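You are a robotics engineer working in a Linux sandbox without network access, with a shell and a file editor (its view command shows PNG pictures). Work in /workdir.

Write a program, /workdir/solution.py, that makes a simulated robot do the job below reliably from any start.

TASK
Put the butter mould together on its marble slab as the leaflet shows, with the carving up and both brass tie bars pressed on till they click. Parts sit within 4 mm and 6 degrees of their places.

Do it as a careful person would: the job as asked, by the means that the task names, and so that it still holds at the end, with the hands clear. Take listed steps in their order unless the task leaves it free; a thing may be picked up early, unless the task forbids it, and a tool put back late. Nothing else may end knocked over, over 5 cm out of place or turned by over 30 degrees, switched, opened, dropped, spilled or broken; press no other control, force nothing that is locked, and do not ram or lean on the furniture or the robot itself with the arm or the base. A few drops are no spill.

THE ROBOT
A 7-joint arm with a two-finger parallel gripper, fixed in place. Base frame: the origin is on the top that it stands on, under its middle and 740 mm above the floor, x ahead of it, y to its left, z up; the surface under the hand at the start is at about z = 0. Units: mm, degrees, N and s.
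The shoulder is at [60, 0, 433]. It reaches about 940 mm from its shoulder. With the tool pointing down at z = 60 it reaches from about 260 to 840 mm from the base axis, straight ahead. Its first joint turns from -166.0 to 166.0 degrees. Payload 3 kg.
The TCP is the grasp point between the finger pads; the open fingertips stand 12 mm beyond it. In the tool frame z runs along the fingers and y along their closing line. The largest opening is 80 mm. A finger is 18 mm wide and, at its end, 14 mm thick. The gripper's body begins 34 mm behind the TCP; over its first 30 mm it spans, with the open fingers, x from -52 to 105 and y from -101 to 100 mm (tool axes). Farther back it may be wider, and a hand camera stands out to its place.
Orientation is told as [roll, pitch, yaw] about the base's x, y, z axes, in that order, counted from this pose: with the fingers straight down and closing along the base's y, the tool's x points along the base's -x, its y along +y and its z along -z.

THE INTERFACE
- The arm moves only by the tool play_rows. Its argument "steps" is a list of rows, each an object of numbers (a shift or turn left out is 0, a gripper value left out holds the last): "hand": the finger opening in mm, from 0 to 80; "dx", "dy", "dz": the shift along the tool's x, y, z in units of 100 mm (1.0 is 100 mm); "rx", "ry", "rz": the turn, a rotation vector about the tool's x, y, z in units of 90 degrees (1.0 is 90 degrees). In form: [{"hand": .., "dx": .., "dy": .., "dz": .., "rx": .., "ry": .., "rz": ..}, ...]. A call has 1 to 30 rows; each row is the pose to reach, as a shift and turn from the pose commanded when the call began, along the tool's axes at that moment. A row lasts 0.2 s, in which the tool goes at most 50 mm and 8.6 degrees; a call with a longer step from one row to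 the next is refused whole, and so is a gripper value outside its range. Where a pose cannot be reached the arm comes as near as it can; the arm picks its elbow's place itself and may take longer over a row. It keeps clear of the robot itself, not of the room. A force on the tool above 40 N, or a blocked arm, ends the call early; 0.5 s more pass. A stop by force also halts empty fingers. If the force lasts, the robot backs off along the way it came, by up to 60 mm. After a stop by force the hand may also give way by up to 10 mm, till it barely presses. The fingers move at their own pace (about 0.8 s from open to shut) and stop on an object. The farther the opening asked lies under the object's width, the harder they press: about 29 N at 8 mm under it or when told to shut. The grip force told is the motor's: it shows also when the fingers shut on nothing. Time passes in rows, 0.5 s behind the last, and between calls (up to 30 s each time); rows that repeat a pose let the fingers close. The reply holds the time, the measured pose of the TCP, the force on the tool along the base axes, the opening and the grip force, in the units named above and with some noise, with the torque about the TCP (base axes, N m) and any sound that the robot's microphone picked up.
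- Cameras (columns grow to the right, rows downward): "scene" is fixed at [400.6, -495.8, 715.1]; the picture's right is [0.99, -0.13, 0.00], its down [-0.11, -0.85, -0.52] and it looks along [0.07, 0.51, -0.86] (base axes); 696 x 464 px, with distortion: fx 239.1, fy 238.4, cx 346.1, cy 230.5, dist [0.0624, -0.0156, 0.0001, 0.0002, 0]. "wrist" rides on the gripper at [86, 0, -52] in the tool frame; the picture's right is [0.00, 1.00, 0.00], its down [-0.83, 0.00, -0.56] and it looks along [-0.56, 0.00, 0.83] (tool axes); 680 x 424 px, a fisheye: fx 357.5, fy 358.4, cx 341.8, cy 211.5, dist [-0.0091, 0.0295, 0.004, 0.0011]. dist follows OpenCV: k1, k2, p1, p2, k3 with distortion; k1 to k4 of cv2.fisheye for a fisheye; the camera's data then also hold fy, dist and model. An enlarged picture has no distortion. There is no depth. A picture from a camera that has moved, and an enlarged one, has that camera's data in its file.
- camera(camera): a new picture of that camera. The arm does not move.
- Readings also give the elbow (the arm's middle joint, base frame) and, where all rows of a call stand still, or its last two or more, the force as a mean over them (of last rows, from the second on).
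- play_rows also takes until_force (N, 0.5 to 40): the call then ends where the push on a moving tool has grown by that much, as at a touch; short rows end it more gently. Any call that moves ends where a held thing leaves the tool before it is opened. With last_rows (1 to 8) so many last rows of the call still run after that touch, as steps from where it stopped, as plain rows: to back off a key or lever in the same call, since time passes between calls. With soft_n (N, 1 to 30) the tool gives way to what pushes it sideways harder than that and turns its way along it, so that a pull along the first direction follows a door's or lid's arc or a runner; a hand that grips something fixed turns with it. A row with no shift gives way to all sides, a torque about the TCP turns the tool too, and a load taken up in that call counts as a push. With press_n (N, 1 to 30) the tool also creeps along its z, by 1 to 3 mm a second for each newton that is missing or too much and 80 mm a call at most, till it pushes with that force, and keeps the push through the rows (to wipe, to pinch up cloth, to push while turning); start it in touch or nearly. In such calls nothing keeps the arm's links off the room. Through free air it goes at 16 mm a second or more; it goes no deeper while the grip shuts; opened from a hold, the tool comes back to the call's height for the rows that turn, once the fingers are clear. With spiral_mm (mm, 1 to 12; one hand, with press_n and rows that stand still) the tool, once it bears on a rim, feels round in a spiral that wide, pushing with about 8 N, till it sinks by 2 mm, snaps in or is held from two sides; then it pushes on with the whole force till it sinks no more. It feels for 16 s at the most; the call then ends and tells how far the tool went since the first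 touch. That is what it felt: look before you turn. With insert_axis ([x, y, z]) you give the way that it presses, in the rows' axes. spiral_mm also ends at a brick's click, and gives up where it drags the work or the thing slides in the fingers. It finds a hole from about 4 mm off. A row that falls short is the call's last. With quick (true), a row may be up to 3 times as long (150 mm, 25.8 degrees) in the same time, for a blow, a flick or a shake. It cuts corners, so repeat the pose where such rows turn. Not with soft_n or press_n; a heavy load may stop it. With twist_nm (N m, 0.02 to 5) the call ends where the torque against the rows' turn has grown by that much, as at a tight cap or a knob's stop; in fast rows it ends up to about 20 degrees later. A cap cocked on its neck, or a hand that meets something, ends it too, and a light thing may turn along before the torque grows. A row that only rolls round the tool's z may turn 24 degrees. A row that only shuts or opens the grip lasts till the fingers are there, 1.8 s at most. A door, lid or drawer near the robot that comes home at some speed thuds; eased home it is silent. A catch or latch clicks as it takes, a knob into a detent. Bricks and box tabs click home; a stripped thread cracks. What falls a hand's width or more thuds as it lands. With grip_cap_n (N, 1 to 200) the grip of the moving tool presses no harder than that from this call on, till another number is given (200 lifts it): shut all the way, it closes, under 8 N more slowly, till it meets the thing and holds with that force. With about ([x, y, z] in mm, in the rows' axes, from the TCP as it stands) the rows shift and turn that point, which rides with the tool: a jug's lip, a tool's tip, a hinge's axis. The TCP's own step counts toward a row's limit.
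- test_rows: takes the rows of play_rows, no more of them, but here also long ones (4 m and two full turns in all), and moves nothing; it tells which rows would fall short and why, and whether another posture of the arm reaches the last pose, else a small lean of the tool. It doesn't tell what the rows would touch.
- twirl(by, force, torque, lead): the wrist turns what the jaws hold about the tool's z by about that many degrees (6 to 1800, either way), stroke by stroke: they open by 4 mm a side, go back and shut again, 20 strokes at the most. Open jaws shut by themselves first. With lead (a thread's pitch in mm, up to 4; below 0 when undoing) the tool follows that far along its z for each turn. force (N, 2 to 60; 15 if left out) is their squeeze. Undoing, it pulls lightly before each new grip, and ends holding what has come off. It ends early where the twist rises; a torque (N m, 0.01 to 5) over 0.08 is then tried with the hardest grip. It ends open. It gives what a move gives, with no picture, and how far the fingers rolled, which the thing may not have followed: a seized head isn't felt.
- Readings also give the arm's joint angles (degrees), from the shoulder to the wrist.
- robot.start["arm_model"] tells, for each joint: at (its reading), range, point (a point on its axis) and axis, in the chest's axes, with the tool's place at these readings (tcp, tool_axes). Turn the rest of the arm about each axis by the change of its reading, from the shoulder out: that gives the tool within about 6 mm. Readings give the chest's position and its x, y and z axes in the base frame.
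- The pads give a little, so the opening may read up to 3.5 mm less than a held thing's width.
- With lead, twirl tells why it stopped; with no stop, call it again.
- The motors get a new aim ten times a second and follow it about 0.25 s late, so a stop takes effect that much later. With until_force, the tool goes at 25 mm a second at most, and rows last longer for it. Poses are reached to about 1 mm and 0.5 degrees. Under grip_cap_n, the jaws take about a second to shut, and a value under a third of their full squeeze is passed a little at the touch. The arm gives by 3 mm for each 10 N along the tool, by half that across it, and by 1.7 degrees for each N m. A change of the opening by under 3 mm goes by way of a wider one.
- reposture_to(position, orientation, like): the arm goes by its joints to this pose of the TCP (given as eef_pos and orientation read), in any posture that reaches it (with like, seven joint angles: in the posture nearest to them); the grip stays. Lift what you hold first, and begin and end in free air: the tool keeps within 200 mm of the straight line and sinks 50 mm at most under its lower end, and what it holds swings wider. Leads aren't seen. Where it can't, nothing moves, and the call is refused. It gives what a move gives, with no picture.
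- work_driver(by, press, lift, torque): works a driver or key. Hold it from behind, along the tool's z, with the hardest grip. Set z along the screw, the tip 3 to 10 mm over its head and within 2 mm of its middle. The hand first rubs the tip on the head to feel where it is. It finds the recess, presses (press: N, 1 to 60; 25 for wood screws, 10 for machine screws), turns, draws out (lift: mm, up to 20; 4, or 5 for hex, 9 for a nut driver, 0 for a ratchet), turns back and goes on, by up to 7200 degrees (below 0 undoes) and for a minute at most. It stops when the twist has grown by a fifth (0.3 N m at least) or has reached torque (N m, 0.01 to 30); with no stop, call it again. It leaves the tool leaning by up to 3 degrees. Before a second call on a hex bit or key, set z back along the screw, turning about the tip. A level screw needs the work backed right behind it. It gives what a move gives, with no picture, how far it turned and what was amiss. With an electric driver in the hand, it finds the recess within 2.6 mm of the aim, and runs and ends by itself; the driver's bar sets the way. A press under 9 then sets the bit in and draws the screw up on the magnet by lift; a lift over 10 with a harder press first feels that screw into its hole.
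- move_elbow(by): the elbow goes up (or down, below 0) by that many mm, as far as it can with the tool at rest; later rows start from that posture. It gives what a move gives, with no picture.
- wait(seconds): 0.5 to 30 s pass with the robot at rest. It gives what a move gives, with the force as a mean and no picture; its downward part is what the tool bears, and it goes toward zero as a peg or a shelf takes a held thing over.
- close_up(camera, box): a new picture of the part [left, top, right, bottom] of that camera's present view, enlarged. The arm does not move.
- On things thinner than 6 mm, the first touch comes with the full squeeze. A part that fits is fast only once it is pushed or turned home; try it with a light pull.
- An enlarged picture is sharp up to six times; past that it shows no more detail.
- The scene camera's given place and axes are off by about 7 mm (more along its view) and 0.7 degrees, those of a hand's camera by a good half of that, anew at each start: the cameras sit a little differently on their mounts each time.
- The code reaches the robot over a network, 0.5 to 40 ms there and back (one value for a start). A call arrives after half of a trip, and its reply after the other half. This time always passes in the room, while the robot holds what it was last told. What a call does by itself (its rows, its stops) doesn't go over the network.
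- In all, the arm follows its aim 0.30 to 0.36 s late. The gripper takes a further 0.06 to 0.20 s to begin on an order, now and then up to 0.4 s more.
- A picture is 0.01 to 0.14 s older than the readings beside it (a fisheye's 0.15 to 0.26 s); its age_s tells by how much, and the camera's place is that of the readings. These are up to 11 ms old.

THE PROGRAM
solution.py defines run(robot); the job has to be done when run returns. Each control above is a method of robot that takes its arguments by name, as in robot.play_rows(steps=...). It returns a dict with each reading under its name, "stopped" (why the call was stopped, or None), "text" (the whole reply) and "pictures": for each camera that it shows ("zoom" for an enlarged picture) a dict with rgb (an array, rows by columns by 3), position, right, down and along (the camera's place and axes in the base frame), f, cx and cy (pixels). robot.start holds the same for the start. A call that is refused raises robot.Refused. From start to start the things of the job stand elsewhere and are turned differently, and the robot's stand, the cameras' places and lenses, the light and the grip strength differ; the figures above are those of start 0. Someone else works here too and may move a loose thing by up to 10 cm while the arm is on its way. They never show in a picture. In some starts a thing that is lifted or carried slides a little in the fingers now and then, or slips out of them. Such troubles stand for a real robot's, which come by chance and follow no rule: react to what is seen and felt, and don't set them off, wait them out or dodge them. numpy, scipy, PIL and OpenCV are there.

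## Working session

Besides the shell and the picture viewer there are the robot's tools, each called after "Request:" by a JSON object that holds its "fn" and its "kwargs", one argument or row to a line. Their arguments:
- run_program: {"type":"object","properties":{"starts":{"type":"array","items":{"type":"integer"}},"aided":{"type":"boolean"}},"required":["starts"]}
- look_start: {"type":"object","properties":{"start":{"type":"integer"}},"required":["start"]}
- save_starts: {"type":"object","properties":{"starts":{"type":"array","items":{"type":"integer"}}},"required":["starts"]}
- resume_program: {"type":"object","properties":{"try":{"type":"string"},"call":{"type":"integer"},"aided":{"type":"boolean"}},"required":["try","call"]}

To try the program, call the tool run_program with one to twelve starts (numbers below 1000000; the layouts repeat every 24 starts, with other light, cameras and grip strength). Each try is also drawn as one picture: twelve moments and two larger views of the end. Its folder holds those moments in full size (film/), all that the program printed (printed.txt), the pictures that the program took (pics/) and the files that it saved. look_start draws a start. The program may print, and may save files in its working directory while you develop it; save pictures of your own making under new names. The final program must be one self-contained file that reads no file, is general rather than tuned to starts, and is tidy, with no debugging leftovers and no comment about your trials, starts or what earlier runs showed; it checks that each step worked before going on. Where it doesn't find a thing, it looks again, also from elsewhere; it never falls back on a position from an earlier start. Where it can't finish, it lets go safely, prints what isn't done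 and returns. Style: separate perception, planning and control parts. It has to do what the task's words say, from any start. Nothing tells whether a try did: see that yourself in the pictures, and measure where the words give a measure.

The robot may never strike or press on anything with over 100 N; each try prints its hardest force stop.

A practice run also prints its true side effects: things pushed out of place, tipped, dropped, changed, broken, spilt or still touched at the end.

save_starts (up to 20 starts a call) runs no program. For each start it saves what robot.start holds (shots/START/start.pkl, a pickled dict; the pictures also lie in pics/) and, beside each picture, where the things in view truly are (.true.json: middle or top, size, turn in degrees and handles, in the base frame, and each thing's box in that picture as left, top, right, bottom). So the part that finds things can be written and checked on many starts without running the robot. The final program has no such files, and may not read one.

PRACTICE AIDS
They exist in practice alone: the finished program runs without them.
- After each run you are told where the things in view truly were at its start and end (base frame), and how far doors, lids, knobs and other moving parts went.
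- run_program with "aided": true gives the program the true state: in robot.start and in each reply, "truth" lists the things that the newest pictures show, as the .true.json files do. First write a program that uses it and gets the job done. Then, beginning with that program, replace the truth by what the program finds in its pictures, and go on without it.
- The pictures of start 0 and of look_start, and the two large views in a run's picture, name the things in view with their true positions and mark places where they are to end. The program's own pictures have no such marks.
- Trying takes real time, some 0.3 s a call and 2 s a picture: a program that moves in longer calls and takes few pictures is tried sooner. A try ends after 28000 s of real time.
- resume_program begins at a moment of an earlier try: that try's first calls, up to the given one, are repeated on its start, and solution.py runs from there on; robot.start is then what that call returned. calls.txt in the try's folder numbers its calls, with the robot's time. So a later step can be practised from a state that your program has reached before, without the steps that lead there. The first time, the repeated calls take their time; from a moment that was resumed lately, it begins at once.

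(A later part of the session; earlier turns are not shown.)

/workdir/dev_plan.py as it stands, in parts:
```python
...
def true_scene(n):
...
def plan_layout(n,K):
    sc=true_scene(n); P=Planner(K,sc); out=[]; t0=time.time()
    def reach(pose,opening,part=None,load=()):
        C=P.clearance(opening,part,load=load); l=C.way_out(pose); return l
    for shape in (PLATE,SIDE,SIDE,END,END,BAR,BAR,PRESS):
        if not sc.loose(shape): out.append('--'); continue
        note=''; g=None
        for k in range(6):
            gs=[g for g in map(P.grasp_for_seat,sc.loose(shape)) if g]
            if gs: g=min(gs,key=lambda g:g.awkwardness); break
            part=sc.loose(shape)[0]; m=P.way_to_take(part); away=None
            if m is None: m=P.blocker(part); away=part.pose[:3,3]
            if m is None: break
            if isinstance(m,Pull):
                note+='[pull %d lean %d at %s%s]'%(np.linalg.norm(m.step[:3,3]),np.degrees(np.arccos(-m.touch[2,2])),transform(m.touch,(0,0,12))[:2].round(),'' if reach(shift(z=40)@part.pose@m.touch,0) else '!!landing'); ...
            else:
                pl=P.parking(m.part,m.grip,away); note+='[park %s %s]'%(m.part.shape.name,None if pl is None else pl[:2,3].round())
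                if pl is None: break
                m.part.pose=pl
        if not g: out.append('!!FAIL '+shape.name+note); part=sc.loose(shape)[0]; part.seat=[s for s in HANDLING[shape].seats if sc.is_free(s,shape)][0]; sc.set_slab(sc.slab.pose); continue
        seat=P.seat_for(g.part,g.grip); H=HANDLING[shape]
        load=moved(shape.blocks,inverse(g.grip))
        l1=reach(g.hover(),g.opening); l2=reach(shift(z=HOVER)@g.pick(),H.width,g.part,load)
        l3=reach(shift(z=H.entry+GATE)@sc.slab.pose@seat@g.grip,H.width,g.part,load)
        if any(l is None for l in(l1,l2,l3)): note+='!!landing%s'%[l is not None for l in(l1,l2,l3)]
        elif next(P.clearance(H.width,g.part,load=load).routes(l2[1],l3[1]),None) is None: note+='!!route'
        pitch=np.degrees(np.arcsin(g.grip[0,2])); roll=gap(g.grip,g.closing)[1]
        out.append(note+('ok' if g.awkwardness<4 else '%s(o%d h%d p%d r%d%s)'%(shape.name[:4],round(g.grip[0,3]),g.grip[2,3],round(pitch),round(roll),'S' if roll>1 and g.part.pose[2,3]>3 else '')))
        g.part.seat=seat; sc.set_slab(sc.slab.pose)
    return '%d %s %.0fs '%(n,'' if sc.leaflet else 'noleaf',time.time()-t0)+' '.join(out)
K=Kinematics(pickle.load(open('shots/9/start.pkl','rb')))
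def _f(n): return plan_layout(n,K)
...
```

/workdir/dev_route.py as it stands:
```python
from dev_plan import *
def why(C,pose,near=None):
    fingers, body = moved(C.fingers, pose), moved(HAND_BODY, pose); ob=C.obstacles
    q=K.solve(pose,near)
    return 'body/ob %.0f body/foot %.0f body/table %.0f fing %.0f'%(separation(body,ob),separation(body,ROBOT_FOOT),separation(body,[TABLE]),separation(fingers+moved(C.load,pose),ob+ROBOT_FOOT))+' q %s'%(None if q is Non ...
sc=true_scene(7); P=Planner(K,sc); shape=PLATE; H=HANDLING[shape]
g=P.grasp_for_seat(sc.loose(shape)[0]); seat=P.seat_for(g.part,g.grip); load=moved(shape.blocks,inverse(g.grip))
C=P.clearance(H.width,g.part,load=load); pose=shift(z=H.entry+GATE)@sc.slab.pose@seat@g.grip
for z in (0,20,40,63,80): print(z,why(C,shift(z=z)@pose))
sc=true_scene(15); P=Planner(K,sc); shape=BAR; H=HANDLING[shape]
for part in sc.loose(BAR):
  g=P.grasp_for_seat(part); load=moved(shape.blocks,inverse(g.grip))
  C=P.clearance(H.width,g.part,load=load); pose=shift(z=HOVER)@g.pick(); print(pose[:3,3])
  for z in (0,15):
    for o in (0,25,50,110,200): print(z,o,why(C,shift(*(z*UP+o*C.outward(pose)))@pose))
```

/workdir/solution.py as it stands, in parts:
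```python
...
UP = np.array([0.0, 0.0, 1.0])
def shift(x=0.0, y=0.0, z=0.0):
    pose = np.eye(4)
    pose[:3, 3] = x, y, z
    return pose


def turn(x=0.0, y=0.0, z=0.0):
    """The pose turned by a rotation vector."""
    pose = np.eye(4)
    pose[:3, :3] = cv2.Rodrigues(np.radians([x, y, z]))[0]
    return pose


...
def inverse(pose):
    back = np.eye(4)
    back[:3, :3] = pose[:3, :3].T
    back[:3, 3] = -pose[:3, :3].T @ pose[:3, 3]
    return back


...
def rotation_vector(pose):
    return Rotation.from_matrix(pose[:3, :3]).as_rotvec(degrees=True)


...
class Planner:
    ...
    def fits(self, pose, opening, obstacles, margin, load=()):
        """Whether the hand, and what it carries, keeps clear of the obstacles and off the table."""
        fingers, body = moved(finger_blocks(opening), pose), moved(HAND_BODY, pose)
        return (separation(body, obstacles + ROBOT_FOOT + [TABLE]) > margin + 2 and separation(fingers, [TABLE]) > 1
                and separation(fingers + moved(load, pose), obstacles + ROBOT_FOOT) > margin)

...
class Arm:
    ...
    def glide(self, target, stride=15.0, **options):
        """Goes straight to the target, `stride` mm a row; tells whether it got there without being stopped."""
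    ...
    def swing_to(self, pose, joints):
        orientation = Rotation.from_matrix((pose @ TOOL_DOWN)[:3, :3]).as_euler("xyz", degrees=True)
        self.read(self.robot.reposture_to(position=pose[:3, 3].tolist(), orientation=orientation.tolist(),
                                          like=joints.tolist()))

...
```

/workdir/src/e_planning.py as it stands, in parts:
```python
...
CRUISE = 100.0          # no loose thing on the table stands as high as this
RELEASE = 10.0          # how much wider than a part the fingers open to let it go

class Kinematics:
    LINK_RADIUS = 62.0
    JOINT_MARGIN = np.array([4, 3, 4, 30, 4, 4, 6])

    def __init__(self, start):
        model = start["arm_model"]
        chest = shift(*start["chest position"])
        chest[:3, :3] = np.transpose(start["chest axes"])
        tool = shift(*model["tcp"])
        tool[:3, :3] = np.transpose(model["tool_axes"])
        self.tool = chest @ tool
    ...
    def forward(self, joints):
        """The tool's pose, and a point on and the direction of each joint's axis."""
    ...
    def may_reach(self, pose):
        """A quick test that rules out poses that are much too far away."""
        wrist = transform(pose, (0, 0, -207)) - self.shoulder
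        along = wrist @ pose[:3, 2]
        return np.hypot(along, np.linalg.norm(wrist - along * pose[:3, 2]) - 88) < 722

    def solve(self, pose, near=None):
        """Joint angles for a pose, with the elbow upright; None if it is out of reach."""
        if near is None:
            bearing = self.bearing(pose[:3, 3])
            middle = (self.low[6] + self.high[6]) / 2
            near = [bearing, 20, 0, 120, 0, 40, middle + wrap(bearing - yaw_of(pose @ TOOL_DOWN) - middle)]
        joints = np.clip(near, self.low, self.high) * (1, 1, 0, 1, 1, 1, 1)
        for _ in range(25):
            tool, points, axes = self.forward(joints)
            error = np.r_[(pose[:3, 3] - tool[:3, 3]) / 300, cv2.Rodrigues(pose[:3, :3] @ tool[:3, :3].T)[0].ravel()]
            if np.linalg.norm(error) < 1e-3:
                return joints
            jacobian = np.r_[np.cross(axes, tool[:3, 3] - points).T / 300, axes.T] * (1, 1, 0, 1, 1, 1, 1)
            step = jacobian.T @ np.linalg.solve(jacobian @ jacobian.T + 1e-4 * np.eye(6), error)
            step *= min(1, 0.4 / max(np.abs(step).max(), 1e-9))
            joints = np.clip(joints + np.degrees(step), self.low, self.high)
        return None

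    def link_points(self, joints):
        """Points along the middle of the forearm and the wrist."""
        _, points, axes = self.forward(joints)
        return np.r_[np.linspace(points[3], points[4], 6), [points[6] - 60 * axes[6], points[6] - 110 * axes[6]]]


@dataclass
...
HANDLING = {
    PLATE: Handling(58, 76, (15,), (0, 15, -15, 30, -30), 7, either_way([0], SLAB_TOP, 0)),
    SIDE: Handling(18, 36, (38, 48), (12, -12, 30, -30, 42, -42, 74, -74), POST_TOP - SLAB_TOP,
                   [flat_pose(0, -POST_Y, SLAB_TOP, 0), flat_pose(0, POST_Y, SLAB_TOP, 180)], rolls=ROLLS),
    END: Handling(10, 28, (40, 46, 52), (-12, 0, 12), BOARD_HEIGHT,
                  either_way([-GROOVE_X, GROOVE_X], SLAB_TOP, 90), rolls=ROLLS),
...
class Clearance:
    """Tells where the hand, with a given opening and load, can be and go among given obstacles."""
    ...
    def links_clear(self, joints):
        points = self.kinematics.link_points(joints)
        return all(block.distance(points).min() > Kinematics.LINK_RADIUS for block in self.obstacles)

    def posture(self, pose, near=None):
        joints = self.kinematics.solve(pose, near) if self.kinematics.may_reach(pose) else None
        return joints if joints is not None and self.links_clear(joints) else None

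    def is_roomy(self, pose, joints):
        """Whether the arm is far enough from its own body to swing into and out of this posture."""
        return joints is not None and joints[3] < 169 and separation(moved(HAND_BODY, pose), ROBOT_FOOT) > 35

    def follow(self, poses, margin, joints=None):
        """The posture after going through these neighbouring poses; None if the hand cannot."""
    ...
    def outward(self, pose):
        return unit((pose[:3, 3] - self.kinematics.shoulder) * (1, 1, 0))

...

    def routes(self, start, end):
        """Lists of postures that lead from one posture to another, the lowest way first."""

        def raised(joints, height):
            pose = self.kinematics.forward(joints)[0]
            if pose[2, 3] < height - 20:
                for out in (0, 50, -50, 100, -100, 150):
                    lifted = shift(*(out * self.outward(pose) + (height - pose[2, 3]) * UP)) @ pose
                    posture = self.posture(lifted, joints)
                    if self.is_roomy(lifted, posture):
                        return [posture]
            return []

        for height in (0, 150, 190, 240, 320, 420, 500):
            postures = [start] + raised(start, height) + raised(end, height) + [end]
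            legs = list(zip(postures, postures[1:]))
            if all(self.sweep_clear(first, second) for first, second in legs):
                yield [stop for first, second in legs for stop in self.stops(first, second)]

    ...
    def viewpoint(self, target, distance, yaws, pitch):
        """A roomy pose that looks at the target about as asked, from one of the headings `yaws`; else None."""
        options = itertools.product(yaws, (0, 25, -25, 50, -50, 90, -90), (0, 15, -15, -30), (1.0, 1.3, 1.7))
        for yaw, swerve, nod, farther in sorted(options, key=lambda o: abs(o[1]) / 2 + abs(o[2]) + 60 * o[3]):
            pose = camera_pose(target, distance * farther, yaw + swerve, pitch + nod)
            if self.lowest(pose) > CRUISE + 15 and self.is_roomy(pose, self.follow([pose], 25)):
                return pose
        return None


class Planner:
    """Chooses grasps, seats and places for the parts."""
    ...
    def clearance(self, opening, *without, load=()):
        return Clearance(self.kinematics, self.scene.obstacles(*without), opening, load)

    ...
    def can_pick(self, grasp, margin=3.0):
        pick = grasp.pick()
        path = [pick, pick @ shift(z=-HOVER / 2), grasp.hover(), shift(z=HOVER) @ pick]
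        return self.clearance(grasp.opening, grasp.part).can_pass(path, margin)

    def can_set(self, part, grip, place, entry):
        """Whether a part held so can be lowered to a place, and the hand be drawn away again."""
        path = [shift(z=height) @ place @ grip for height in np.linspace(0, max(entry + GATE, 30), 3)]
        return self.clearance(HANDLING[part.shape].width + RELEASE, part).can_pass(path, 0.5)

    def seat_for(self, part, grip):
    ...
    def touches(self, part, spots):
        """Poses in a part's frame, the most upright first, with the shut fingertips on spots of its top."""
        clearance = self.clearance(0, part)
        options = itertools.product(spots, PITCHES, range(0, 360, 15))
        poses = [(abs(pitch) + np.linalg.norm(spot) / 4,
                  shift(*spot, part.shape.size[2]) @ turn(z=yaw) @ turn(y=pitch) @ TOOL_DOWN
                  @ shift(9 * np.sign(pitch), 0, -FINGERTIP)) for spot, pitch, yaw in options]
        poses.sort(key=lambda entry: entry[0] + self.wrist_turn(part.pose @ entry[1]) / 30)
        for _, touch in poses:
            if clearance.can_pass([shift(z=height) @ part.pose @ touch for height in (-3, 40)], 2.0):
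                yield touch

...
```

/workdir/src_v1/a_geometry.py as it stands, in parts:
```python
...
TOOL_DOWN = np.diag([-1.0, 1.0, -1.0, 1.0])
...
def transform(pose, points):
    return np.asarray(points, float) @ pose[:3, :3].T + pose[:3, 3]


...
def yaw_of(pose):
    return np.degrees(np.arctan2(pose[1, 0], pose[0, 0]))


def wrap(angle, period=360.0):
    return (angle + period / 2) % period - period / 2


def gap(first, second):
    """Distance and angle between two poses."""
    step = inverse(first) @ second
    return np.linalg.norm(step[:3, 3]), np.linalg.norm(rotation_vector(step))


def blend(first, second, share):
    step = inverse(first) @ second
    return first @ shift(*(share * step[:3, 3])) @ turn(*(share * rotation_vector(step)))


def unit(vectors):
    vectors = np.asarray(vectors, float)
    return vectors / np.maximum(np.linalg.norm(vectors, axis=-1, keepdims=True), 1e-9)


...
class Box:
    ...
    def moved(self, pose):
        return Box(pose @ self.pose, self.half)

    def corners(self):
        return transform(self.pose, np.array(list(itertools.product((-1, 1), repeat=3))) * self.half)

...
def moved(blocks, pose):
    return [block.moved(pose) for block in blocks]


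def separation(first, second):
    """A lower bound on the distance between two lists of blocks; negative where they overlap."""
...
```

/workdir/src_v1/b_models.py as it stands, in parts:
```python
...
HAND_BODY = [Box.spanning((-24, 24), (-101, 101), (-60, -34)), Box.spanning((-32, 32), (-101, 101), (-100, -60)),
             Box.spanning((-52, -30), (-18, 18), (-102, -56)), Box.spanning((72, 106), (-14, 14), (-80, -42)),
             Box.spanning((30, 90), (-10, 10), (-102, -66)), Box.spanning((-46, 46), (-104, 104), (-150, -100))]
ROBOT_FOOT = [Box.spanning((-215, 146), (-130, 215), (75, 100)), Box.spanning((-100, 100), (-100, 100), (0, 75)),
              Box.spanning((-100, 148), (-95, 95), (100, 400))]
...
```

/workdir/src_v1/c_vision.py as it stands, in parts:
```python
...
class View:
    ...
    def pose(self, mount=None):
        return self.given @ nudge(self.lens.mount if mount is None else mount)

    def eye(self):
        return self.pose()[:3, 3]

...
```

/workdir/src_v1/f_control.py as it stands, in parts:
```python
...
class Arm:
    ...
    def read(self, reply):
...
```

```bash
cd /workdir; python - <<'EOF'
s=open('src/e_planning.py').read()
old=s[s.index('    def solve(self, pose, near=None):'):s.index('    def link_points')]
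new='''    def solve(self, pose, near=None):
        """Joint angles for a pose, with the elbow and the forearm little twisted; None if it is out of reach."""
        if near is None:
            bearing = self.bearing(pose[:3, 3])
            middle = (self.low[6] + self.high[6]) / 2
            near = [bearing, 20, 0, 130, 0, 25, middle + wrap(bearing - yaw_of(pose @ TOOL_DOWN) - middle)]
        joints = np.clip(near, self.low, self.high)
        for iteration in range(30):
            tool, points, axes = self.forward(joints)
            error = np.r_[(pose[:3, 3] - tool[:3, 3]) / 300, cv2.Rodrigues(pose[:3, :3] @ tool[:3, :3].T)[0].ravel()]
            if iteration > 2 and np.linalg.norm(error) < 1e-3:
                return joints if (np.abs(joints * self.TWIST) < 35).all() else None
            jacobian = np.r_[np.cross(axes, tool[:3, 3] - points).T / 300, axes.T]
            ease = 1 / (1 + 4 * self.TWIST)
            for _ in range(2):
                relax = -ease * 4 * self.TWIST * np.radians(joints) * (iteration < 10)
                step = relax + ease * (jacobian.T @ np.linalg.solve(jacobian * ease @ jacobian.T + 1e-5 * np.eye(6),
                                                                    error - jacobian @ relax))
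                ease[((joints <= self.low) & (step < 0)) | ((joints >= self.high) & (step > 0))] = 0
            step *= min(1, 0.3 / max(np.abs(step).max(), 1e-9))
            joints = np.clip(joints + np.degrees(step), self.low, self.high)
        return None

'''
s=s.replace(old,new)
s=s.replace('''    JOINT_MARGIN =''','''    TWIST = np.array([0, 0, 1, 0, 0.6, 0, 0])       # how much each joint counts as a twist of the arm
    JOINT_MARGIN =''')
open('src/e_planning.py','w').write(s)
EOF
export OMP_NUM_THREADS=1 OPENBLAS_NUM_THREADS=1; python dev_route.py; time python dev_plan.py 
```

```text
0 body/ob 12 body/foot 119 body/table 83 fing 13 q [  48.   36.  -14.  155.    7.  -14. -113.]
20 body/ob 18 body/foot 119 body/table 103 fing 18 q [  50.   32.  -16.  157.    7.  -11. -114.]
40 body/ob 38 body/foot 119 body/table 123 fing 18 q [  53.   28.  -19.  159.    7.   -8. -114.]
63 body/ob 61 body/foot 119 body/table 146 fing 18 q [  59.   23.  -24.  161.    7.   -5. -114.]
80 body/ob 78 body/foot 119 body/table 163 fing 32 q [  64.   19.  -30.  162.    4.   -2. -113.]
[431.  20. 100.]
0 0 body/ob 60 body/foot 180 body/table 134 fing 71 q [  3.  23.  -0. 157.  -0.   0. -38.]
0 25 body/ob 60 body/foot 205 body/table 134 fing 61 q [  3.  25.  -0. 153.  -0.   3. -38.]
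0 50 body/ob 60 body/foot 230 body/table 134 fing 61 q [  3.  26.  -0. 148.  -0.   6. -38.]
0 110 body/ob 49 body/foot 290 body/table 134 fing 52 q [  3.  30.  -0. 137.  -0.  12. -38.]
0 200 body/ob 5 body/foot 380 body/table 134 fing 51 q [  3.  38.  -0. 119.  -0.  23. -38.]
15 0 body/ob 75 body/foot 180 body/table 149 fing 76 q [  3.  20.  -0. 158.  -0.   2. -38.]
15 25 body/ob 75 body/foot 205 body/table 149 fing 76 q [  3.  21.  -0. 153.  -0.   5. -38.]
15 50 body/ob 75 body/foot 230 body/table 149 fing 68 q [  3.  23.  -0. 149.  -0.   8. -38.]
15 110 body/ob 60 body/foot 290 body/table 149 fing 52 q [  3.  28.  -0. 138.  -0.  14. -38.]
15 200 body/ob 13 body/foot 380 body/table 149 fing 59 q [  3.  36.  -0. 120.  -0.  24. -38.]
[282.   -45.   101.56]
0 0 body/ob 115 body/foot 36 body/table 131 fing 71 q [-15.  17.  -6. 173. -33.   0.  22.]
0 25 body/ob 115 body/foot 60 body/table 131 fing 69 q [-11.  17.  -1. 171.  -0.   2.  -1.]
0 50 body/ob 115 body/foot 85 body/table 131 fing 69 q [-11.  17.  -1. 167.  -0.   6.  -1.]
0 110 body/ob 75 body/foot 144 body/table 131 fing 69 q [-11.  20.  -0. 157.  -0.  12.  -1.]
0 200 body/ob 57 body/foot 232 body/table 131 fing 11 q [-11.  27.  -0. 141.  -0.  22.  -1.]
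15 0 body/ob 130 body/foot 36 body/table 146 fing 84 q [-33.  13.   7. 173. -46.   6.  30.]
15 25 body/ob 130 body/foot 60 body/table 146 fing 84 q [-11.  12.  -1. 172.  -1.   6.  -1.]
15 50 body/ob 130 body/foot 85 body/table 146 fing 84 q [-11.  13.  -1. 168.  -1.   9.  -1.]
15 110 body/ob 89 body/foot 144 body/table 146 fing 76 q [-11.  17.  -0. 158.  -1.  15.  -1.]
15 200 body/ob 72 body/foot 232 body/table 146 fing 26 q [-11.  24.  -0. 142.  -0.  24.  -1.]
0  4s !!landing[True, True, False]carv(o0 h19 p30 r0) ok ok ok ok ok tie (o12 h15 p0 r0) ok
1  12s [pull 165 lean 10 at [41.  6.]!!landing]carv(o0 h16 p-10 r0) ok ok ok end (o-12 h52 p0 r0) ok !!routetie (o-24 h15 p0 r0) ok
2  6s ok ok side(o30 h48 p0 r12S) ok end (o-12 h52 p0 r0) ok ok ok
3  3s ok ok side(o-12 h48 p0 r0) ok end (o12 h52 p0 r0) tie (o0 h16 p-10 r0) tie (o24 h16 p-10 r0) ok
4  4s carv(o0 h16 p-10 r0) ok ok ok ok ok !!landing[True, False, True]tie (o0 h16 p-10 r0) ok
5 noleaf 5s carv(o-15 h16 p10 r0) ok side(o-12 h38 p0 r8) ok ok ok !!landing[False, False, True]tie (o24 h18 p-20 r0) ok
6  6s ok ok side(o30 h38 p-10 r0) ok ok ok tie (o12 h18 p-20 r0) ok
7  4s !!landing[True, False, True]carv(o-30 h16 p10 r0) ok side(o30 h38 p-10 r0) ok ok ok ok ok
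8 noleaf 4s ok ok side(o30 h38 p-10 r8S) ok end (o12 h46 p0 r0) ok ok ok
9  4s ok ok ok ok ok tie (o-12 h15 p0 r0) !!landing[False, False, True]tie (o-24 h16 p10 r0) ok
10  19s [park tie bar [ 370. -113.]][pull 130 lean 10 at [-2.  6.]!!landing]!!landing[False, False, True]carv(o0 h16 p-10 r0) ok side(o30 h38 p0 r0) ok end (o-12 h52 p0 r0) ok !!landing[False, False, True]tie (o0 h16 p-10 r0) ok
11  14s [pull 100 lean 10 at [-31. -11.]!!landing]carv(o0 h16 p10 r0) ok side(o74 h38 p0 r24S) ok ok ok ok ok
12  10s [pull 30 lean 10 at [-2. -9.]]!!landing[False, False, True]carv(o0 h16 p10 r0) ok side(o12 h38 p-10 r8) ok ok ok tie (o24 h15 p0 r0) ok
13 noleaf 4s ok ok side(o30 h38 p0 r0) ok ok ok !!landing[False, False, True]tie (o24 h16 p-10 r0) ok
14  9s [park carved plate [377.  91.]]ok ok side(o12 h38 p0 r8) ok ok tie (o-24 h16 p10 r0) [pull 50 lean 0 at [0. 0.]]ok butt(o0 h61 p0 r0)
15  5s ok ok ok ok end (o-12 h40 p10 r0) ok tie (o0 h16 p-10 r0) ok
16  5s ok ok ok ok ok tie (o0 h16 p10 r0) tie (o-24 h20 p40 r0) ok
17  4s carv(o-30 h16 p10 r0) ok ok ok end (o-12 h46 p0 r0) ok tie (o0 h16 p10 r0) ok
18 noleaf 6s ok side(o30 h38 p0 r0) side(o74 h38 p-20 r0) ok ok ok tie (o24 h18 p-20 r0) ok
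19  23s [park butter press [ 301. -287.]][pull 100 lean 19 at [24.  7.]!!landing]!!landing[False, False, True]carv(o0 h16 p10 r0) ok ok ok ok ok tie (o-24 h18 p20 r0) ok
20  9s [park carved plate [ -20. -320.]]ok ok side(o42 h38 p0 r0) ok end (o12 h40 p-10 r0) ok tie (o12 h16 p-10 r0) butt(o0 h61 p-14 r0)
21  7s [pull 29 lean 0 at [0. 0.]]ok ok side(o74 h38 p-10 r4S) ok ok tie (o-24 h15 p0 r0) tie (o-24 h20 p40 r0) ok
22  5s !!landing[True, False, True]carv(o-15 h16 p10 r0) ok side(o-74 h38 p10 r0) ok end (o-12 h52 p0 r0) ok tie (o0 h16 p-10 r0) ok
23 noleaf 5s ok ok side(o-12 h48 p0 r0) ok end (o-12 h46 p0 r0) ok tie (o0 h16 p10 r0) ok
real	1m31.341s
user	2m55.697s
sys	0m0.978s
```

```bash
cd /workdir; cat > probe2.py <<'EOF'

import pickle
def run(robot):
    arm=Arm(robot); K=arm.kinematics; rng=np.random.default_rng(1); out=[]
    arm.glide(shift(z=400-arm.pose[2,3])@arm.pose,40)
    C=Clearance(K,[],30)
    for yaw in (0,60,120,180,240,300):
        home=shift(420,0,380)@turn(z=yaw)@TOOL_DOWN; q=K.solve(home)
        if q is None: continue
        arm.swing_to(home,q); n=0
        while n<70:
            r=rng.uniform(130,300); z=rng.choice([15,30,60,100,130,160]); pitch=rng.choice([0,0,10,-10,20,-20,30,-30,40,-40]); b=rng.uniform(-25,25)
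            T=shift(60+r*np.cos(np.radians(b)),r*np.sin(np.radians(b)),z)@turn(z=yaw+b+rng.uniform(-30,30))@turn(y=pitch)@TOOL_DOWN
            if not C.fits(T,3): continue
            n+=1
            way=[shift(*(140*C.outward(T)+60*UP))@T,shift(z=50)@T,T]
            rows=[]
            for w in way:
                st=inverse(arm.pose)@w; v=np.r_[st[:3,3]/100,rotation_vector(st)/90]; rows.append(dict(zip(("dx","dy","dz","rx","ry","rz"),v.tolist())))
            rep=robot.test_rows(steps=rows); out.append((T,way,rep['text']))
        pickle.dump(out,open('probe.pkl','wb'))
    print(out[0][2]); print(out[1][2])
EOF
cat src/*.py probe2.py > solution.py
```

```text
(no output)
```

Request:
{"fn": "run_program", "kwargs": {
  "starts": [9]
}}

```text
start 9: the program ran to its end; ended at 24 s after 427 calls; force stops 0; side effects: none; picture: runs/015_start9/film.png
truly, at the start (base frame, mm): marble slab middle [407.0, 115.0, 43.0], turned -136.0 degrees; carved plate middle [334.0, -92.0, 8.0], turned -175.0 degrees; grooved side board middle [775.0, 316.0, 26.0], turned -56.0 degrees; dark end board middle [649.0, 184.0, 32.0], turned -114.0 degrees; grooved side board middle [551.0, 287.0, 26.0], turned -153.0 degrees; dark end board middle [630.0, 144.0, 32.0], turned -114.0 degrees; butter press middle [313.0, -278.0, 37.0], turned -154.0 degrees; brass tie bar middle [231.0, -188.0, 8.0], turned 143.0 degrees; brass tie bar middle [89.0, -252.0, 8.0], turned 39.0 degrees; board stand middle [660.0, 209.0, 9.0], turned -114.0 degrees; butter mould leaflet middle [614.0, -113.0, 133.0], turned -136.0 degrees
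truly, at the end (base frame, mm): marble slab middle [407.0, 115.0, 43.0], turned -136.0 degrees; carved plate middle [334.0, -92.0, 8.0], turned -175.0 degrees; grooved side board middle [775.0, 316.0, 26.0], turned -56.0 degrees; dark end board middle [649.0, 184.0, 32.0], turned -114.0 degrees; grooved side board middle [551.0, 287.0, 26.0], turned -153.0 degrees; dark end board middle [630.0, 144.0, 32.0], turned -114.0 degrees; butter press middle [313.0, -278.0, 37.0], turned -154.0 degrees; brass tie bar middle [231.0, -188.0, 8.0], turned 143.0 degrees; brass tie bar middle [89.0, -252.0, 8.0], turned 39.0 degrees; butter mould leaflet middle [614.0, -113.0, 133.0], turned -136.0 degrees
every row is in reach
every row is in reach
```

```bash
cd /workdir; cat > dev_reach.py <<'EOF'
from dev_plan import *
D=pickle.load(open('runs/015_start9/probe.pkl','rb'))
import collections
print(collections.Counter(d[2][:110] for d in D if 'every' not in d[2]).most_common(6))
tw=K.TWIST.copy()
def free(T,near=None):
    import types
    src=open('src/e_planning.py').read()
    return None
class K2(Kinematics): pass
src=open('src/e_planning.py').read(); ns=dict(globals()); exec(src.replace('return joints if (np.abs(joints * self.TWIST) < 35).all() else None','return joints'),ns)
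Kf=ns['Kinematics'](pickle.load(open('shots/9/start.pkl','rb')))
rows=[]
for T,way,txt in D:
    ok='every' in txt
    a=all(K.solve(w) is not None for w in way[1:])
    qs=[Kf.solve(w) for w in way[1:]]; b=all(q is not None for q in qs)
    off=j5=j3=-1
    if b:
        offs=[]
        for q in qs:
            _,p,ax=Kf.forward(q); d=unit((p[4]-p[0])*(1,1,0)); offs.append(abs(np.cross(d,p[3]-p[0])[2]))
        off=max(offs); j5=max(abs(q[4]) for q in qs); j3=max(abs(q[2]) for q in qs)
    fl=transform(T,(0,0,-207))-K.shoulder
    rows.append((ok,a,b,off,j5,j3,np.linalg.norm(fl),np.linalg.norm(fl[:2]),min(separation(moved(HAND_BODY,w),ROBOT_FOOT) for w in way[1:])))
R=np.array(rows,float); ok=R[:,0]>0
print('n',len(R),'ok',ok.sum())
for nm,m in (('limit35',R[:,1]>0),('free',R[:,2]>0),('off<100',(R[:,2]>0)&(R[:,3]<100)),('off<150',(R[:,2]>0)&(R[:,3]<150)),('off<60',(R[:,2]>0)&(R[:,3]<60))):
    print(nm,'claims',m.sum(),'wrong',(m&~ok).sum(),'missed',(~m&ok).sum())
for i in np.nonzero((R[:,2]>0)&~ok)[0]: print(R[i,3:].round(),D[i][0][:3,3].round(),rotation_vector(D[i][0]@TOOL_DOWN).round(),D[i][2][:150].replace('\n',' '))
for lo in range(100,340,20):
    m=(R[:,7]>=lo)&(R[:,7]<lo+20); print(lo,m.sum(),(m&ok).sum(),(m&(R[:,1]>0)).sum(),(m&(R[:,2]>0)).sum())
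EOF
python dev_reach.py
```

```text
[('would fall short: row 2, 3 (row 2: joint 4 at its end (1 is at the shoulder); short by 45.0 mm and 0.0 degrees', 2), ("would fall short: row 2 (row 2: the arm would meet the robot's body; short by 12.0 mm and 0.0 degrees; another", 2), ('would fall short: row 2 (row 2: joint 4 at its end (1 is at the shoulder); short by 10.0 mm and 0.0 degrees; a', 2), ('would fall short: row 2 (row 2: joint 4 at its end (1 is at the shoulder); short by 24.0 mm and 0.0 degrees; a', 2), ('would fall short: row 2 (row 2: joint 4 at its end (1 is at the shoulder); short by 18.0 mm and 0.0 degrees; a', 2), ('would fall short: row 2 (row 2: joint 4 at its end (1 is at the shoulder); short by 19.0 mm and 0.0 degrees; a', 2)]
n 420 ok 341
limit35 claims 152 wrong 0 missed 189
free claims 246 wrong 3 missed 98
off<100 claims 182 wrong 1 missed 160
off<150 claims 206 wrong 2 missed 137
off<60 claims 149 wrong 1 missed 193
[292. 107.  86. 248. 220.  30.] [309. 106. 160.] [ 27. -34.  73.] would fall short: row 2 (row 2: joint 4 at its end (1 is at the shoulder); short by 16.0 mm and 0.0 degrees; another posture of the arm reaches the la
[ 37. 160.  38. 210. 198.  34.] [290.  -6. 160.] [  14.    3. -155.] would fall short: row 2, 3 (row 2: the arm would meet the robot's body; short by 80.0 mm and 0.0 degrees; another posture of the arm reaches the last 
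[139. 136. 110. 219. 208.  41.] [294. -65. 160.] [-13.   3. 150.] would fall short: row 2, 3 (row 2: the arm would meet the robot's body; short by 60.0 mm and 0.0 degrees; another posture of the arm reaches the last 
100 0 0 0 0
120 4 0 0 0
140 3 0 0 0
160 13 7 0 0
180 25 17 0 1
200 46 26 0 3
220 58 35 0 7
240 61 49 15 32
260 63 60 25 56
280 54 54 33 54
300 36 36 29 36
320 19 19 16 19
```

```bash
cd /workdir; python - <<'EOF'
s=open('src/e_planning.py').read()
s=s.replace("return joints if (np.abs(joints * self.TWIST) < 35).all() else None","return joints if abs(joints[4]) < 100 else None")
open('src/e_planning.py','w').write(s)
EOF
export OMP_NUM_THREADS=1 OPENBLAS_NUM_THREADS=1; time python dev_plan.py 
```

```text
0  3s !!landing[True, False, True]carv(o-15 h16 p10 r0) ok ok ok ok ok tie (o12 h15 p0 r0) ok
1  12s [pull 165 lean 10 at [41.  6.]]carv(o0 h16 p-10 r0) ok ok ok end (o-12 h52 p0 r0) ok !!routetie (o-24 h15 p0 r0) ok
2  6s ok ok side(o30 h48 p0 r12S) ok end (o-12 h52 p0 r0) ok ok ok
3  3s ok ok side(o-12 h48 p0 r0) ok end (o12 h52 p0 r0) tie (o0 h16 p-10 r0) tie (o24 h16 p-10 r0) ok
4  4s carv(o0 h16 p-10 r0) ok ok ok ok ok tie (o0 h16 p-10 r0) ok
5 noleaf 5s carv(o0 h16 p10 r0) ok side(o-12 h38 p0 r8) ok ok ok tie (o24 h18 p-20 r0) ok
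6  6s ok ok side(o30 h38 p-10 r0) ok ok ok !!landing[False, False, True]tie (o12 h16 p-10 r0) ok
7  4s carv(o-30 h16 p10 r0) ok side(o30 h38 p-10 r0) ok ok ok ok ok
8 noleaf 5s ok ok side(o30 h38 p-10 r8S) ok end (o12 h46 p0 r0) ok ok ok
9  5s ok ok ok ok ok tie (o-12 h15 p0 r0) tie (o-24 h16 p10 r0) ok
10  24s [park tie bar [ 370. -113.]][pull 130 lean 10 at [-2.  6.]!!landing]carv(o0 h16 p-10 r0) ok side(o30 h38 p0 r0) ok end (o-12 h52 p0 r0) ok tie (o0 h16 p-10 r0) ok
11  11s [pull 50 lean 10 at [-31. -11.]!!landing]carv(o-30 h16 p10 r0) ok side(o74 h38 p0 r24S) ok ok ok ok ok
12  5s carv(o-15 h18 p20 r0) ok side(o12 h38 p-10 r8) ok ok ok tie (o24 h15 p0 r0) ok
13 noleaf 5s ok ok side(o30 h38 p0 r0) ok ok ok tie (o24 h16 p-10 r0) ok
14  8s [park carved plate [377.  91.]]ok ok side(o12 h38 p0 r8) ok ok tie (o-24 h16 p10 r0) [pull 50 lean 0 at [0. 0.]]ok ok
15  5s ok ok ok ok end (o-12 h40 p10 r0) ok tie (o0 h16 p-10 r0) ok
16  5s ok ok ok ok ok tie (o0 h16 p10 r0) tie (o-24 h20 p40 r0) ok
17  4s carv(o-30 h16 p10 r0) ok ok ok end (o-12 h46 p0 r0) ok tie (o0 h16 p10 r0) ok
18 noleaf 7s ok side(o30 h38 p0 r0) side(o74 h38 p-20 r0) ok ok ok tie (o24 h18 p-20 r0) ok
19  10s [pull 75 lean 19 at [26. -7.]]carv(o-30 h16 p10 r0) ok ok ok ok ok tie (o-24 h18 p20 r0) ok
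20  6s [park carved plate [ -20. -320.]]ok ok ok ok ok ok tie (o12 h16 p-10 r0) ok
21  8s [pull 29 lean 0 at [0. 0.]]ok ok side(o74 h38 p-20 r0) ok ok tie (o-24 h15 p0 r0) tie (o-24 h20 p40 r0) ok
22  5s carv(o-15 h16 p10 r0) ok side(o-74 h38 p10 r0) ok end (o-12 h52 p0 r0) ok tie (o0 h16 p-10 r0) ok
23 noleaf 6s ok ok side(o-12 h48 p0 r0) ok end (o-12 h46 p0 r0) ok tie (o0 h16 p10 r0) ok
real	1m25.175s
user	2m39.696s
sys	0m1.299s
```

```bash
cd /workdir; python - <<'EOF'
s=open('src/e_planning.py').read()
old=s[s.index('    def posture(self, pose, near=None):'):s.index('    def routes(self')]
new='''    def posture(self, pose):
        joints = self.kinematics.solve(pose) if self.kinematics.may_reach(pose) else None
        return joints if joints is not None and self.links_clear(joints) else None

    def roomy_posture(self, pose):
        """A posture far enough from the robot's own body to swing into and out of; None if there is none."""
        joints = self.posture(pose) if separation(moved(HAND_BODY, pose), ROBOT_FOOT) > 35 else None
        return joints if joints is not None and joints[3] < 169 else None

    def can_pass(self, poses, margin):
        return (all(self.kinematics.may_reach(pose) and self.fits(pose, margin) for pose in poses)
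                and all(self.posture(pose) is not None for pose in poses))

    def can_glide(self, corners):
        """Whether the hand can go straight from corner to corner."""
        poses = []
        for start, end in zip(corners, corners[1:]):
            distance, angle = gap(start, end)
            shares = np.linspace(0, 1, int(np.ceil(max(distance / 20, angle / 10))) + 1)[1:]
            poses += [blend(start, end, share) for share in shares]
        return self.can_pass(poses, 0.5)

    def outward(self, pose):
        return unit((pose[:3, 3] - self.kinematics.shoulder) * (1, 1, 0))

    def lowest(self, pose):
        return min(block.corners()[:, 2].min() for block in moved(self.fingers + self.load + HAND_BODY, pose))

    def way_out(self, pose):
        """The corners of a short way from a pose to a roomy one above the things; None if there is none."""
        rise = max(CRUISE - self.lowest(pose), 0)
        if rise < 3 and self.roomy_posture(pose) is not None:
            return [pose]
        moves = itertools.product((0, 25, 50, 80, 110, 150, 200, -40, -90), (0, 40, 90), (0, 40, -40))
        for out, up, swerve in sorted(moves, key=lambda move: np.abs(move).sum()):
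            end = shift(*(out * turn(z=swerve)[:3, :3] @ self.outward(pose) + (rise + up) * UP)) @ pose
            if self.fits(end, 10) and self.roomy_posture(end) is not None:
                ways = ([pose, shift(z=share * rise) @ pose, end] for share in (1.0, 0.6, 0.0))
                way = next(filter(self.can_glide, ways), None)
                if way is not None:
                    return way
        return None

'''
s=s.replace(old,new)
s=s.replace('''                    posture = self.posture(lifted, joints)
                    if self.is_roomy(lifted, posture):
''','''                    posture = self.roomy_posture(lifted)
                    if posture is not None:
''')
s=s.replace("self.is_roomy(pose, self.follow([pose], 25)):","self.fits(pose, 25) and self.roomy_posture(pose) is not None:")
old=s[s.index('    def solve(self, pose, near=None):'):s.index('        for iteration in range(30)')]
new='''    def solve(self, pose):
        """Joint angles for a pose, with the elbow and the forearm little twisted; None if it is out of reach."""
        bearing, middle = self.bearing(pose[:3, 3]), (self.low[6] + self.high[6]) / 2
        roll = middle + wrap(bearing - yaw_of(pose @ TOOL_DOWN) - middle)
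        joints = np.clip([bearing, 20, 0, 130, 0, 25, roll], self.low, self.high)
'''
s=s.replace(old,new)
s=s.replace('''        return self.clearance(grasp.opening, grasp.part).can_pass(path, margin)
''','''        clearance = self.clearance(grasp.opening, grasp.part)
        return clearance.can_pass(path, margin) and all(clearance.way_out(pose) for pose in path[2:])
''')
s=s.replace('''        return self.clearance(HANDLING[part.shape].width + RELEASE, part).can_pass(path, 0.5)
''','''        clearance = self.clearance(HANDLING[part.shape].width + RELEASE, part)
        laden = self.clearance(HANDLING[part.shape].width, part, load=moved(part.shape.blocks, inverse(grip)))
        return clearance.can_pass(path, 0.5) and laden.way_out(path[-1]) is not None
''')
s=s.replace('''            if clearance.can_pass([shift(z=height) @ part.pose @ touch for height in (-3, 40)], 2.0):
''','''            path = [shift(z=height) @ part.pose @ touch for height in (-3, 40)]
            if clearance.can_pass(path, 2.0) and clearance.way_out(path[-1]):
''')
open('src/e_planning.py','w').write(s)
s=open('dev_plan.py').read().replace("routes(l2[1],l3[1])","routes(K.solve(l2[-1]),K.solve(l3[-1]))").replace("note+='!!route'","note+='!!route%s%s'%(K.solve(l2[-1]).round(),K.solve(l3[-1]).round())")
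open('dev_plan.py','w').write(s)
EOF
export OMP_NUM_THREADS=1 OPENBLAS_NUM_THREADS=1; time python dev_plan.py 
```

```text
0  7s carv(o-30 h16 p10 r0) ok ok ok ok ok tie (o12 h15 p0 r0) ok
1  17s [pull 165 lean 10 at [41.  6.]]carv(o0 h16 p-10 r0) ok ok ok end (o-12 h52 p0 r0) ok !!route[ -5.  22.  -0. 151.  -0.   7. -33.][ 46.  21.  -0. 156.  -0.   4. -79.]tie (o-24 h15 p0 r0) ok
2  7s ok ok side(o30 h48 p0 r12S) ok end (o-12 h52 p0 r0) ok ok ok
3  4s ok ok side(o-12 h48 p0 r0) ok end (o12 h52 p0 r0) tie (o0 h16 p-10 r0) tie (o24 h16 p-10 r0) ok
4  5s carv(o0 h16 p-10 r0) ok ok ok ok ok tie (o0 h16 p-10 r0) ok
5 noleaf 5s carv(o0 h16 p10 r0) ok side(o-12 h38 p0 r8) ok ok ok tie (o24 h18 p-20 r0) ok
6  11s ok ok side(o30 h38 p-10 r0) ok ok ok tie (o12 h18 p-20 r0) ok
7  5s carv(o-30 h16 p10 r0) ok side(o30 h38 p-10 r0) ok ok ok ok ok
8 noleaf 6s ok ok side(o30 h38 p-10 r8S) ok end (o12 h46 p0 r0) ok ok ok
9  6s ok ok ok ok ok tie (o-12 h15 p0 r0) tie (o-24 h16 p10 r0) ok
10  33s [park tie bar [ 370. -113.]][pull 130 lean 10 at [-24.   6.]]carv(o0 h16 p-10 r0) ok side(o30 h38 p0 r0) ok end (o-12 h52 p0 r0) ok tie (o0 h16 p-10 r0) ok
11  16s [pull 50 lean 19 at [ 6. 21.]]carv(o-30 h16 p10 r0) ok side(o74 h38 p0 r24S) ok ok ok ok ok
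12  7s carv(o-15 h18 p20 r0) ok side(o12 h38 p-10 r8) ok ok ok tie (o24 h15 p0 r0) ok
13 noleaf 5s ok ok side(o30 h38 p0 r0) ok ok ok tie (o24 h16 p-10 r0) ok
14  11s carv(o-30 h16 p10 r0) ok side(o12 h38 p0 r8) ok ok tie (o-24 h16 p10 r0) [pull 50 lean 0 at [0. 0.]]ok ok
15  6s ok ok ok ok end (o-12 h40 p10 r0) ok tie (o0 h16 p-10 r0) ok
16  6s ok ok ok ok ok tie (o0 h16 p10 r0) tie (o-24 h18 p20 r0) ok
17  4s carv(o-30 h16 p10 r0) ok ok ok end (o-12 h46 p0 r0) ok tie (o0 h16 p10 r0) ok
18 noleaf 6s ok side(o30 h38 p0 r0) side(o74 h38 p-20 r0) ok ok ok tie (o24 h18 p-20 r0) ok
19  12s [pull 75 lean 19 at [26. -7.]]carv(o-30 h16 p10 r0) ok ok ok ok ok tie (o-24 h18 p20 r0) ok
20  10s [park carved plate [ -20. -320.]]ok ok ok ok ok ok tie (o0 h16 p-10 r0) ok
21  9s [pull 29 lean 0 at [0. 0.]]ok ok side(o74 h38 p-20 r0) ok ok tie (o-24 h15 p0 r0) tie (o-24 h20 p40 r0) ok
22  6s carv(o-15 h16 p10 r0) ok side(o-74 h38 p10 r0) ok end (o-12 h52 p0 r0) ok tie (o0 h16 p-10 r0) ok
23 noleaf 6s ok ok side(o-12 h48 p0 r0) ok end (o-12 h46 p0 r0) ok tie (o0 h16 p10 r0) ok
real	1m48.454s
user	3m26.652s
sys	0m1.106s
```

```bash
cd /workdir; cat > dev_route.py <<'EOF'
from dev_plan import *
def why(C,pose,q=None):
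    fingers, body = moved(C.fingers, pose), moved(HAND_BODY, pose); ob=C.obstacles
    return 'body/ob %.0f body/foot %.0f low %.0f fing %.0f'%(separation(body,ob),separation(body,ROBOT_FOOT),C.lowest(pose),separation(fingers+moved(C.load,pose),ob+ROBOT_FOOT))+' links %s'%C.links_clear(q)
sc=true_scene(1); P=Planner(K,sc)
C=P.clearance(16)
a=np.array([-5,22,0,151,0,7,-33.]); b=np.array([46,21,0,156,0,4,-79.])
for q in np.linspace(a,b,8): print(K.forward(q)[0][:3,3],why(C,K.forward(q)[0],q))
T=K.forward(a)[0]
for z in (150,190,240,320,420,500):
    p=shift(z=z-T[2,3])@T; q=K.solve(p); print(z,q,why(C,p,q))
EOF
python dev_route.py
```

```text
[469.98 -35.78 117.05] body/ob 33 body/foot 222 low 105 fing 78 links True
[466.35  16.3  116.05] body/ob 13 body/foot 215 low 104 fing 38 links True
[456.2   66.88 115.09] body/ob -5 body/foot 197 low 103 fing 6 links True
[439.85 115.16 114.17] body/ob -39 body/foot 179 low 102 fing 8 links True
[417.71 160.39 113.28] body/ob -13 body/foot 162 low 101 fing 33 links True
[390.3  201.88 112.43] body/ob 14 body/foot 138 low 100 fing 56 links True
[358.19 239.05 111.61] body/ob 49 body/foot 107 low 99 fing 19 links True
[322.05 271.38 110.84] body/ob 60 body/foot 77 low 98 fing 14 links True
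150 [ -5.    15.43   0.   152.66   0.    11.91 -33.  ] body/ob 33 body/foot 222 low 138 fing 78 links True
190 [ -5.     7.66   0.   153.91   0.    18.43 -33.  ] body/ob 33 body/foot 222 low 178 fing 83 links True
240 [ -5.    -1.39   0.   154.22   0.    27.17 -33.  ] body/ob 33 body/foot 222 low 228 fing 90 links True
320 [ -5.   -13.43  -0.   151.85   0.    41.59 -33.  ] body/ob 46 body/foot 222 low 308 fing 97 links True
420 [ -5.   -22.96  -0.   144.3    0.    58.66 -33.  ] body/ob 94 body/foot 222 low 408 fing 104 links True
500 [ -5.   -26.38  -0.   135.2    0.    71.18 -33.  ] body/ob 174 body/foot 222 low 488 fing 128 links True
```

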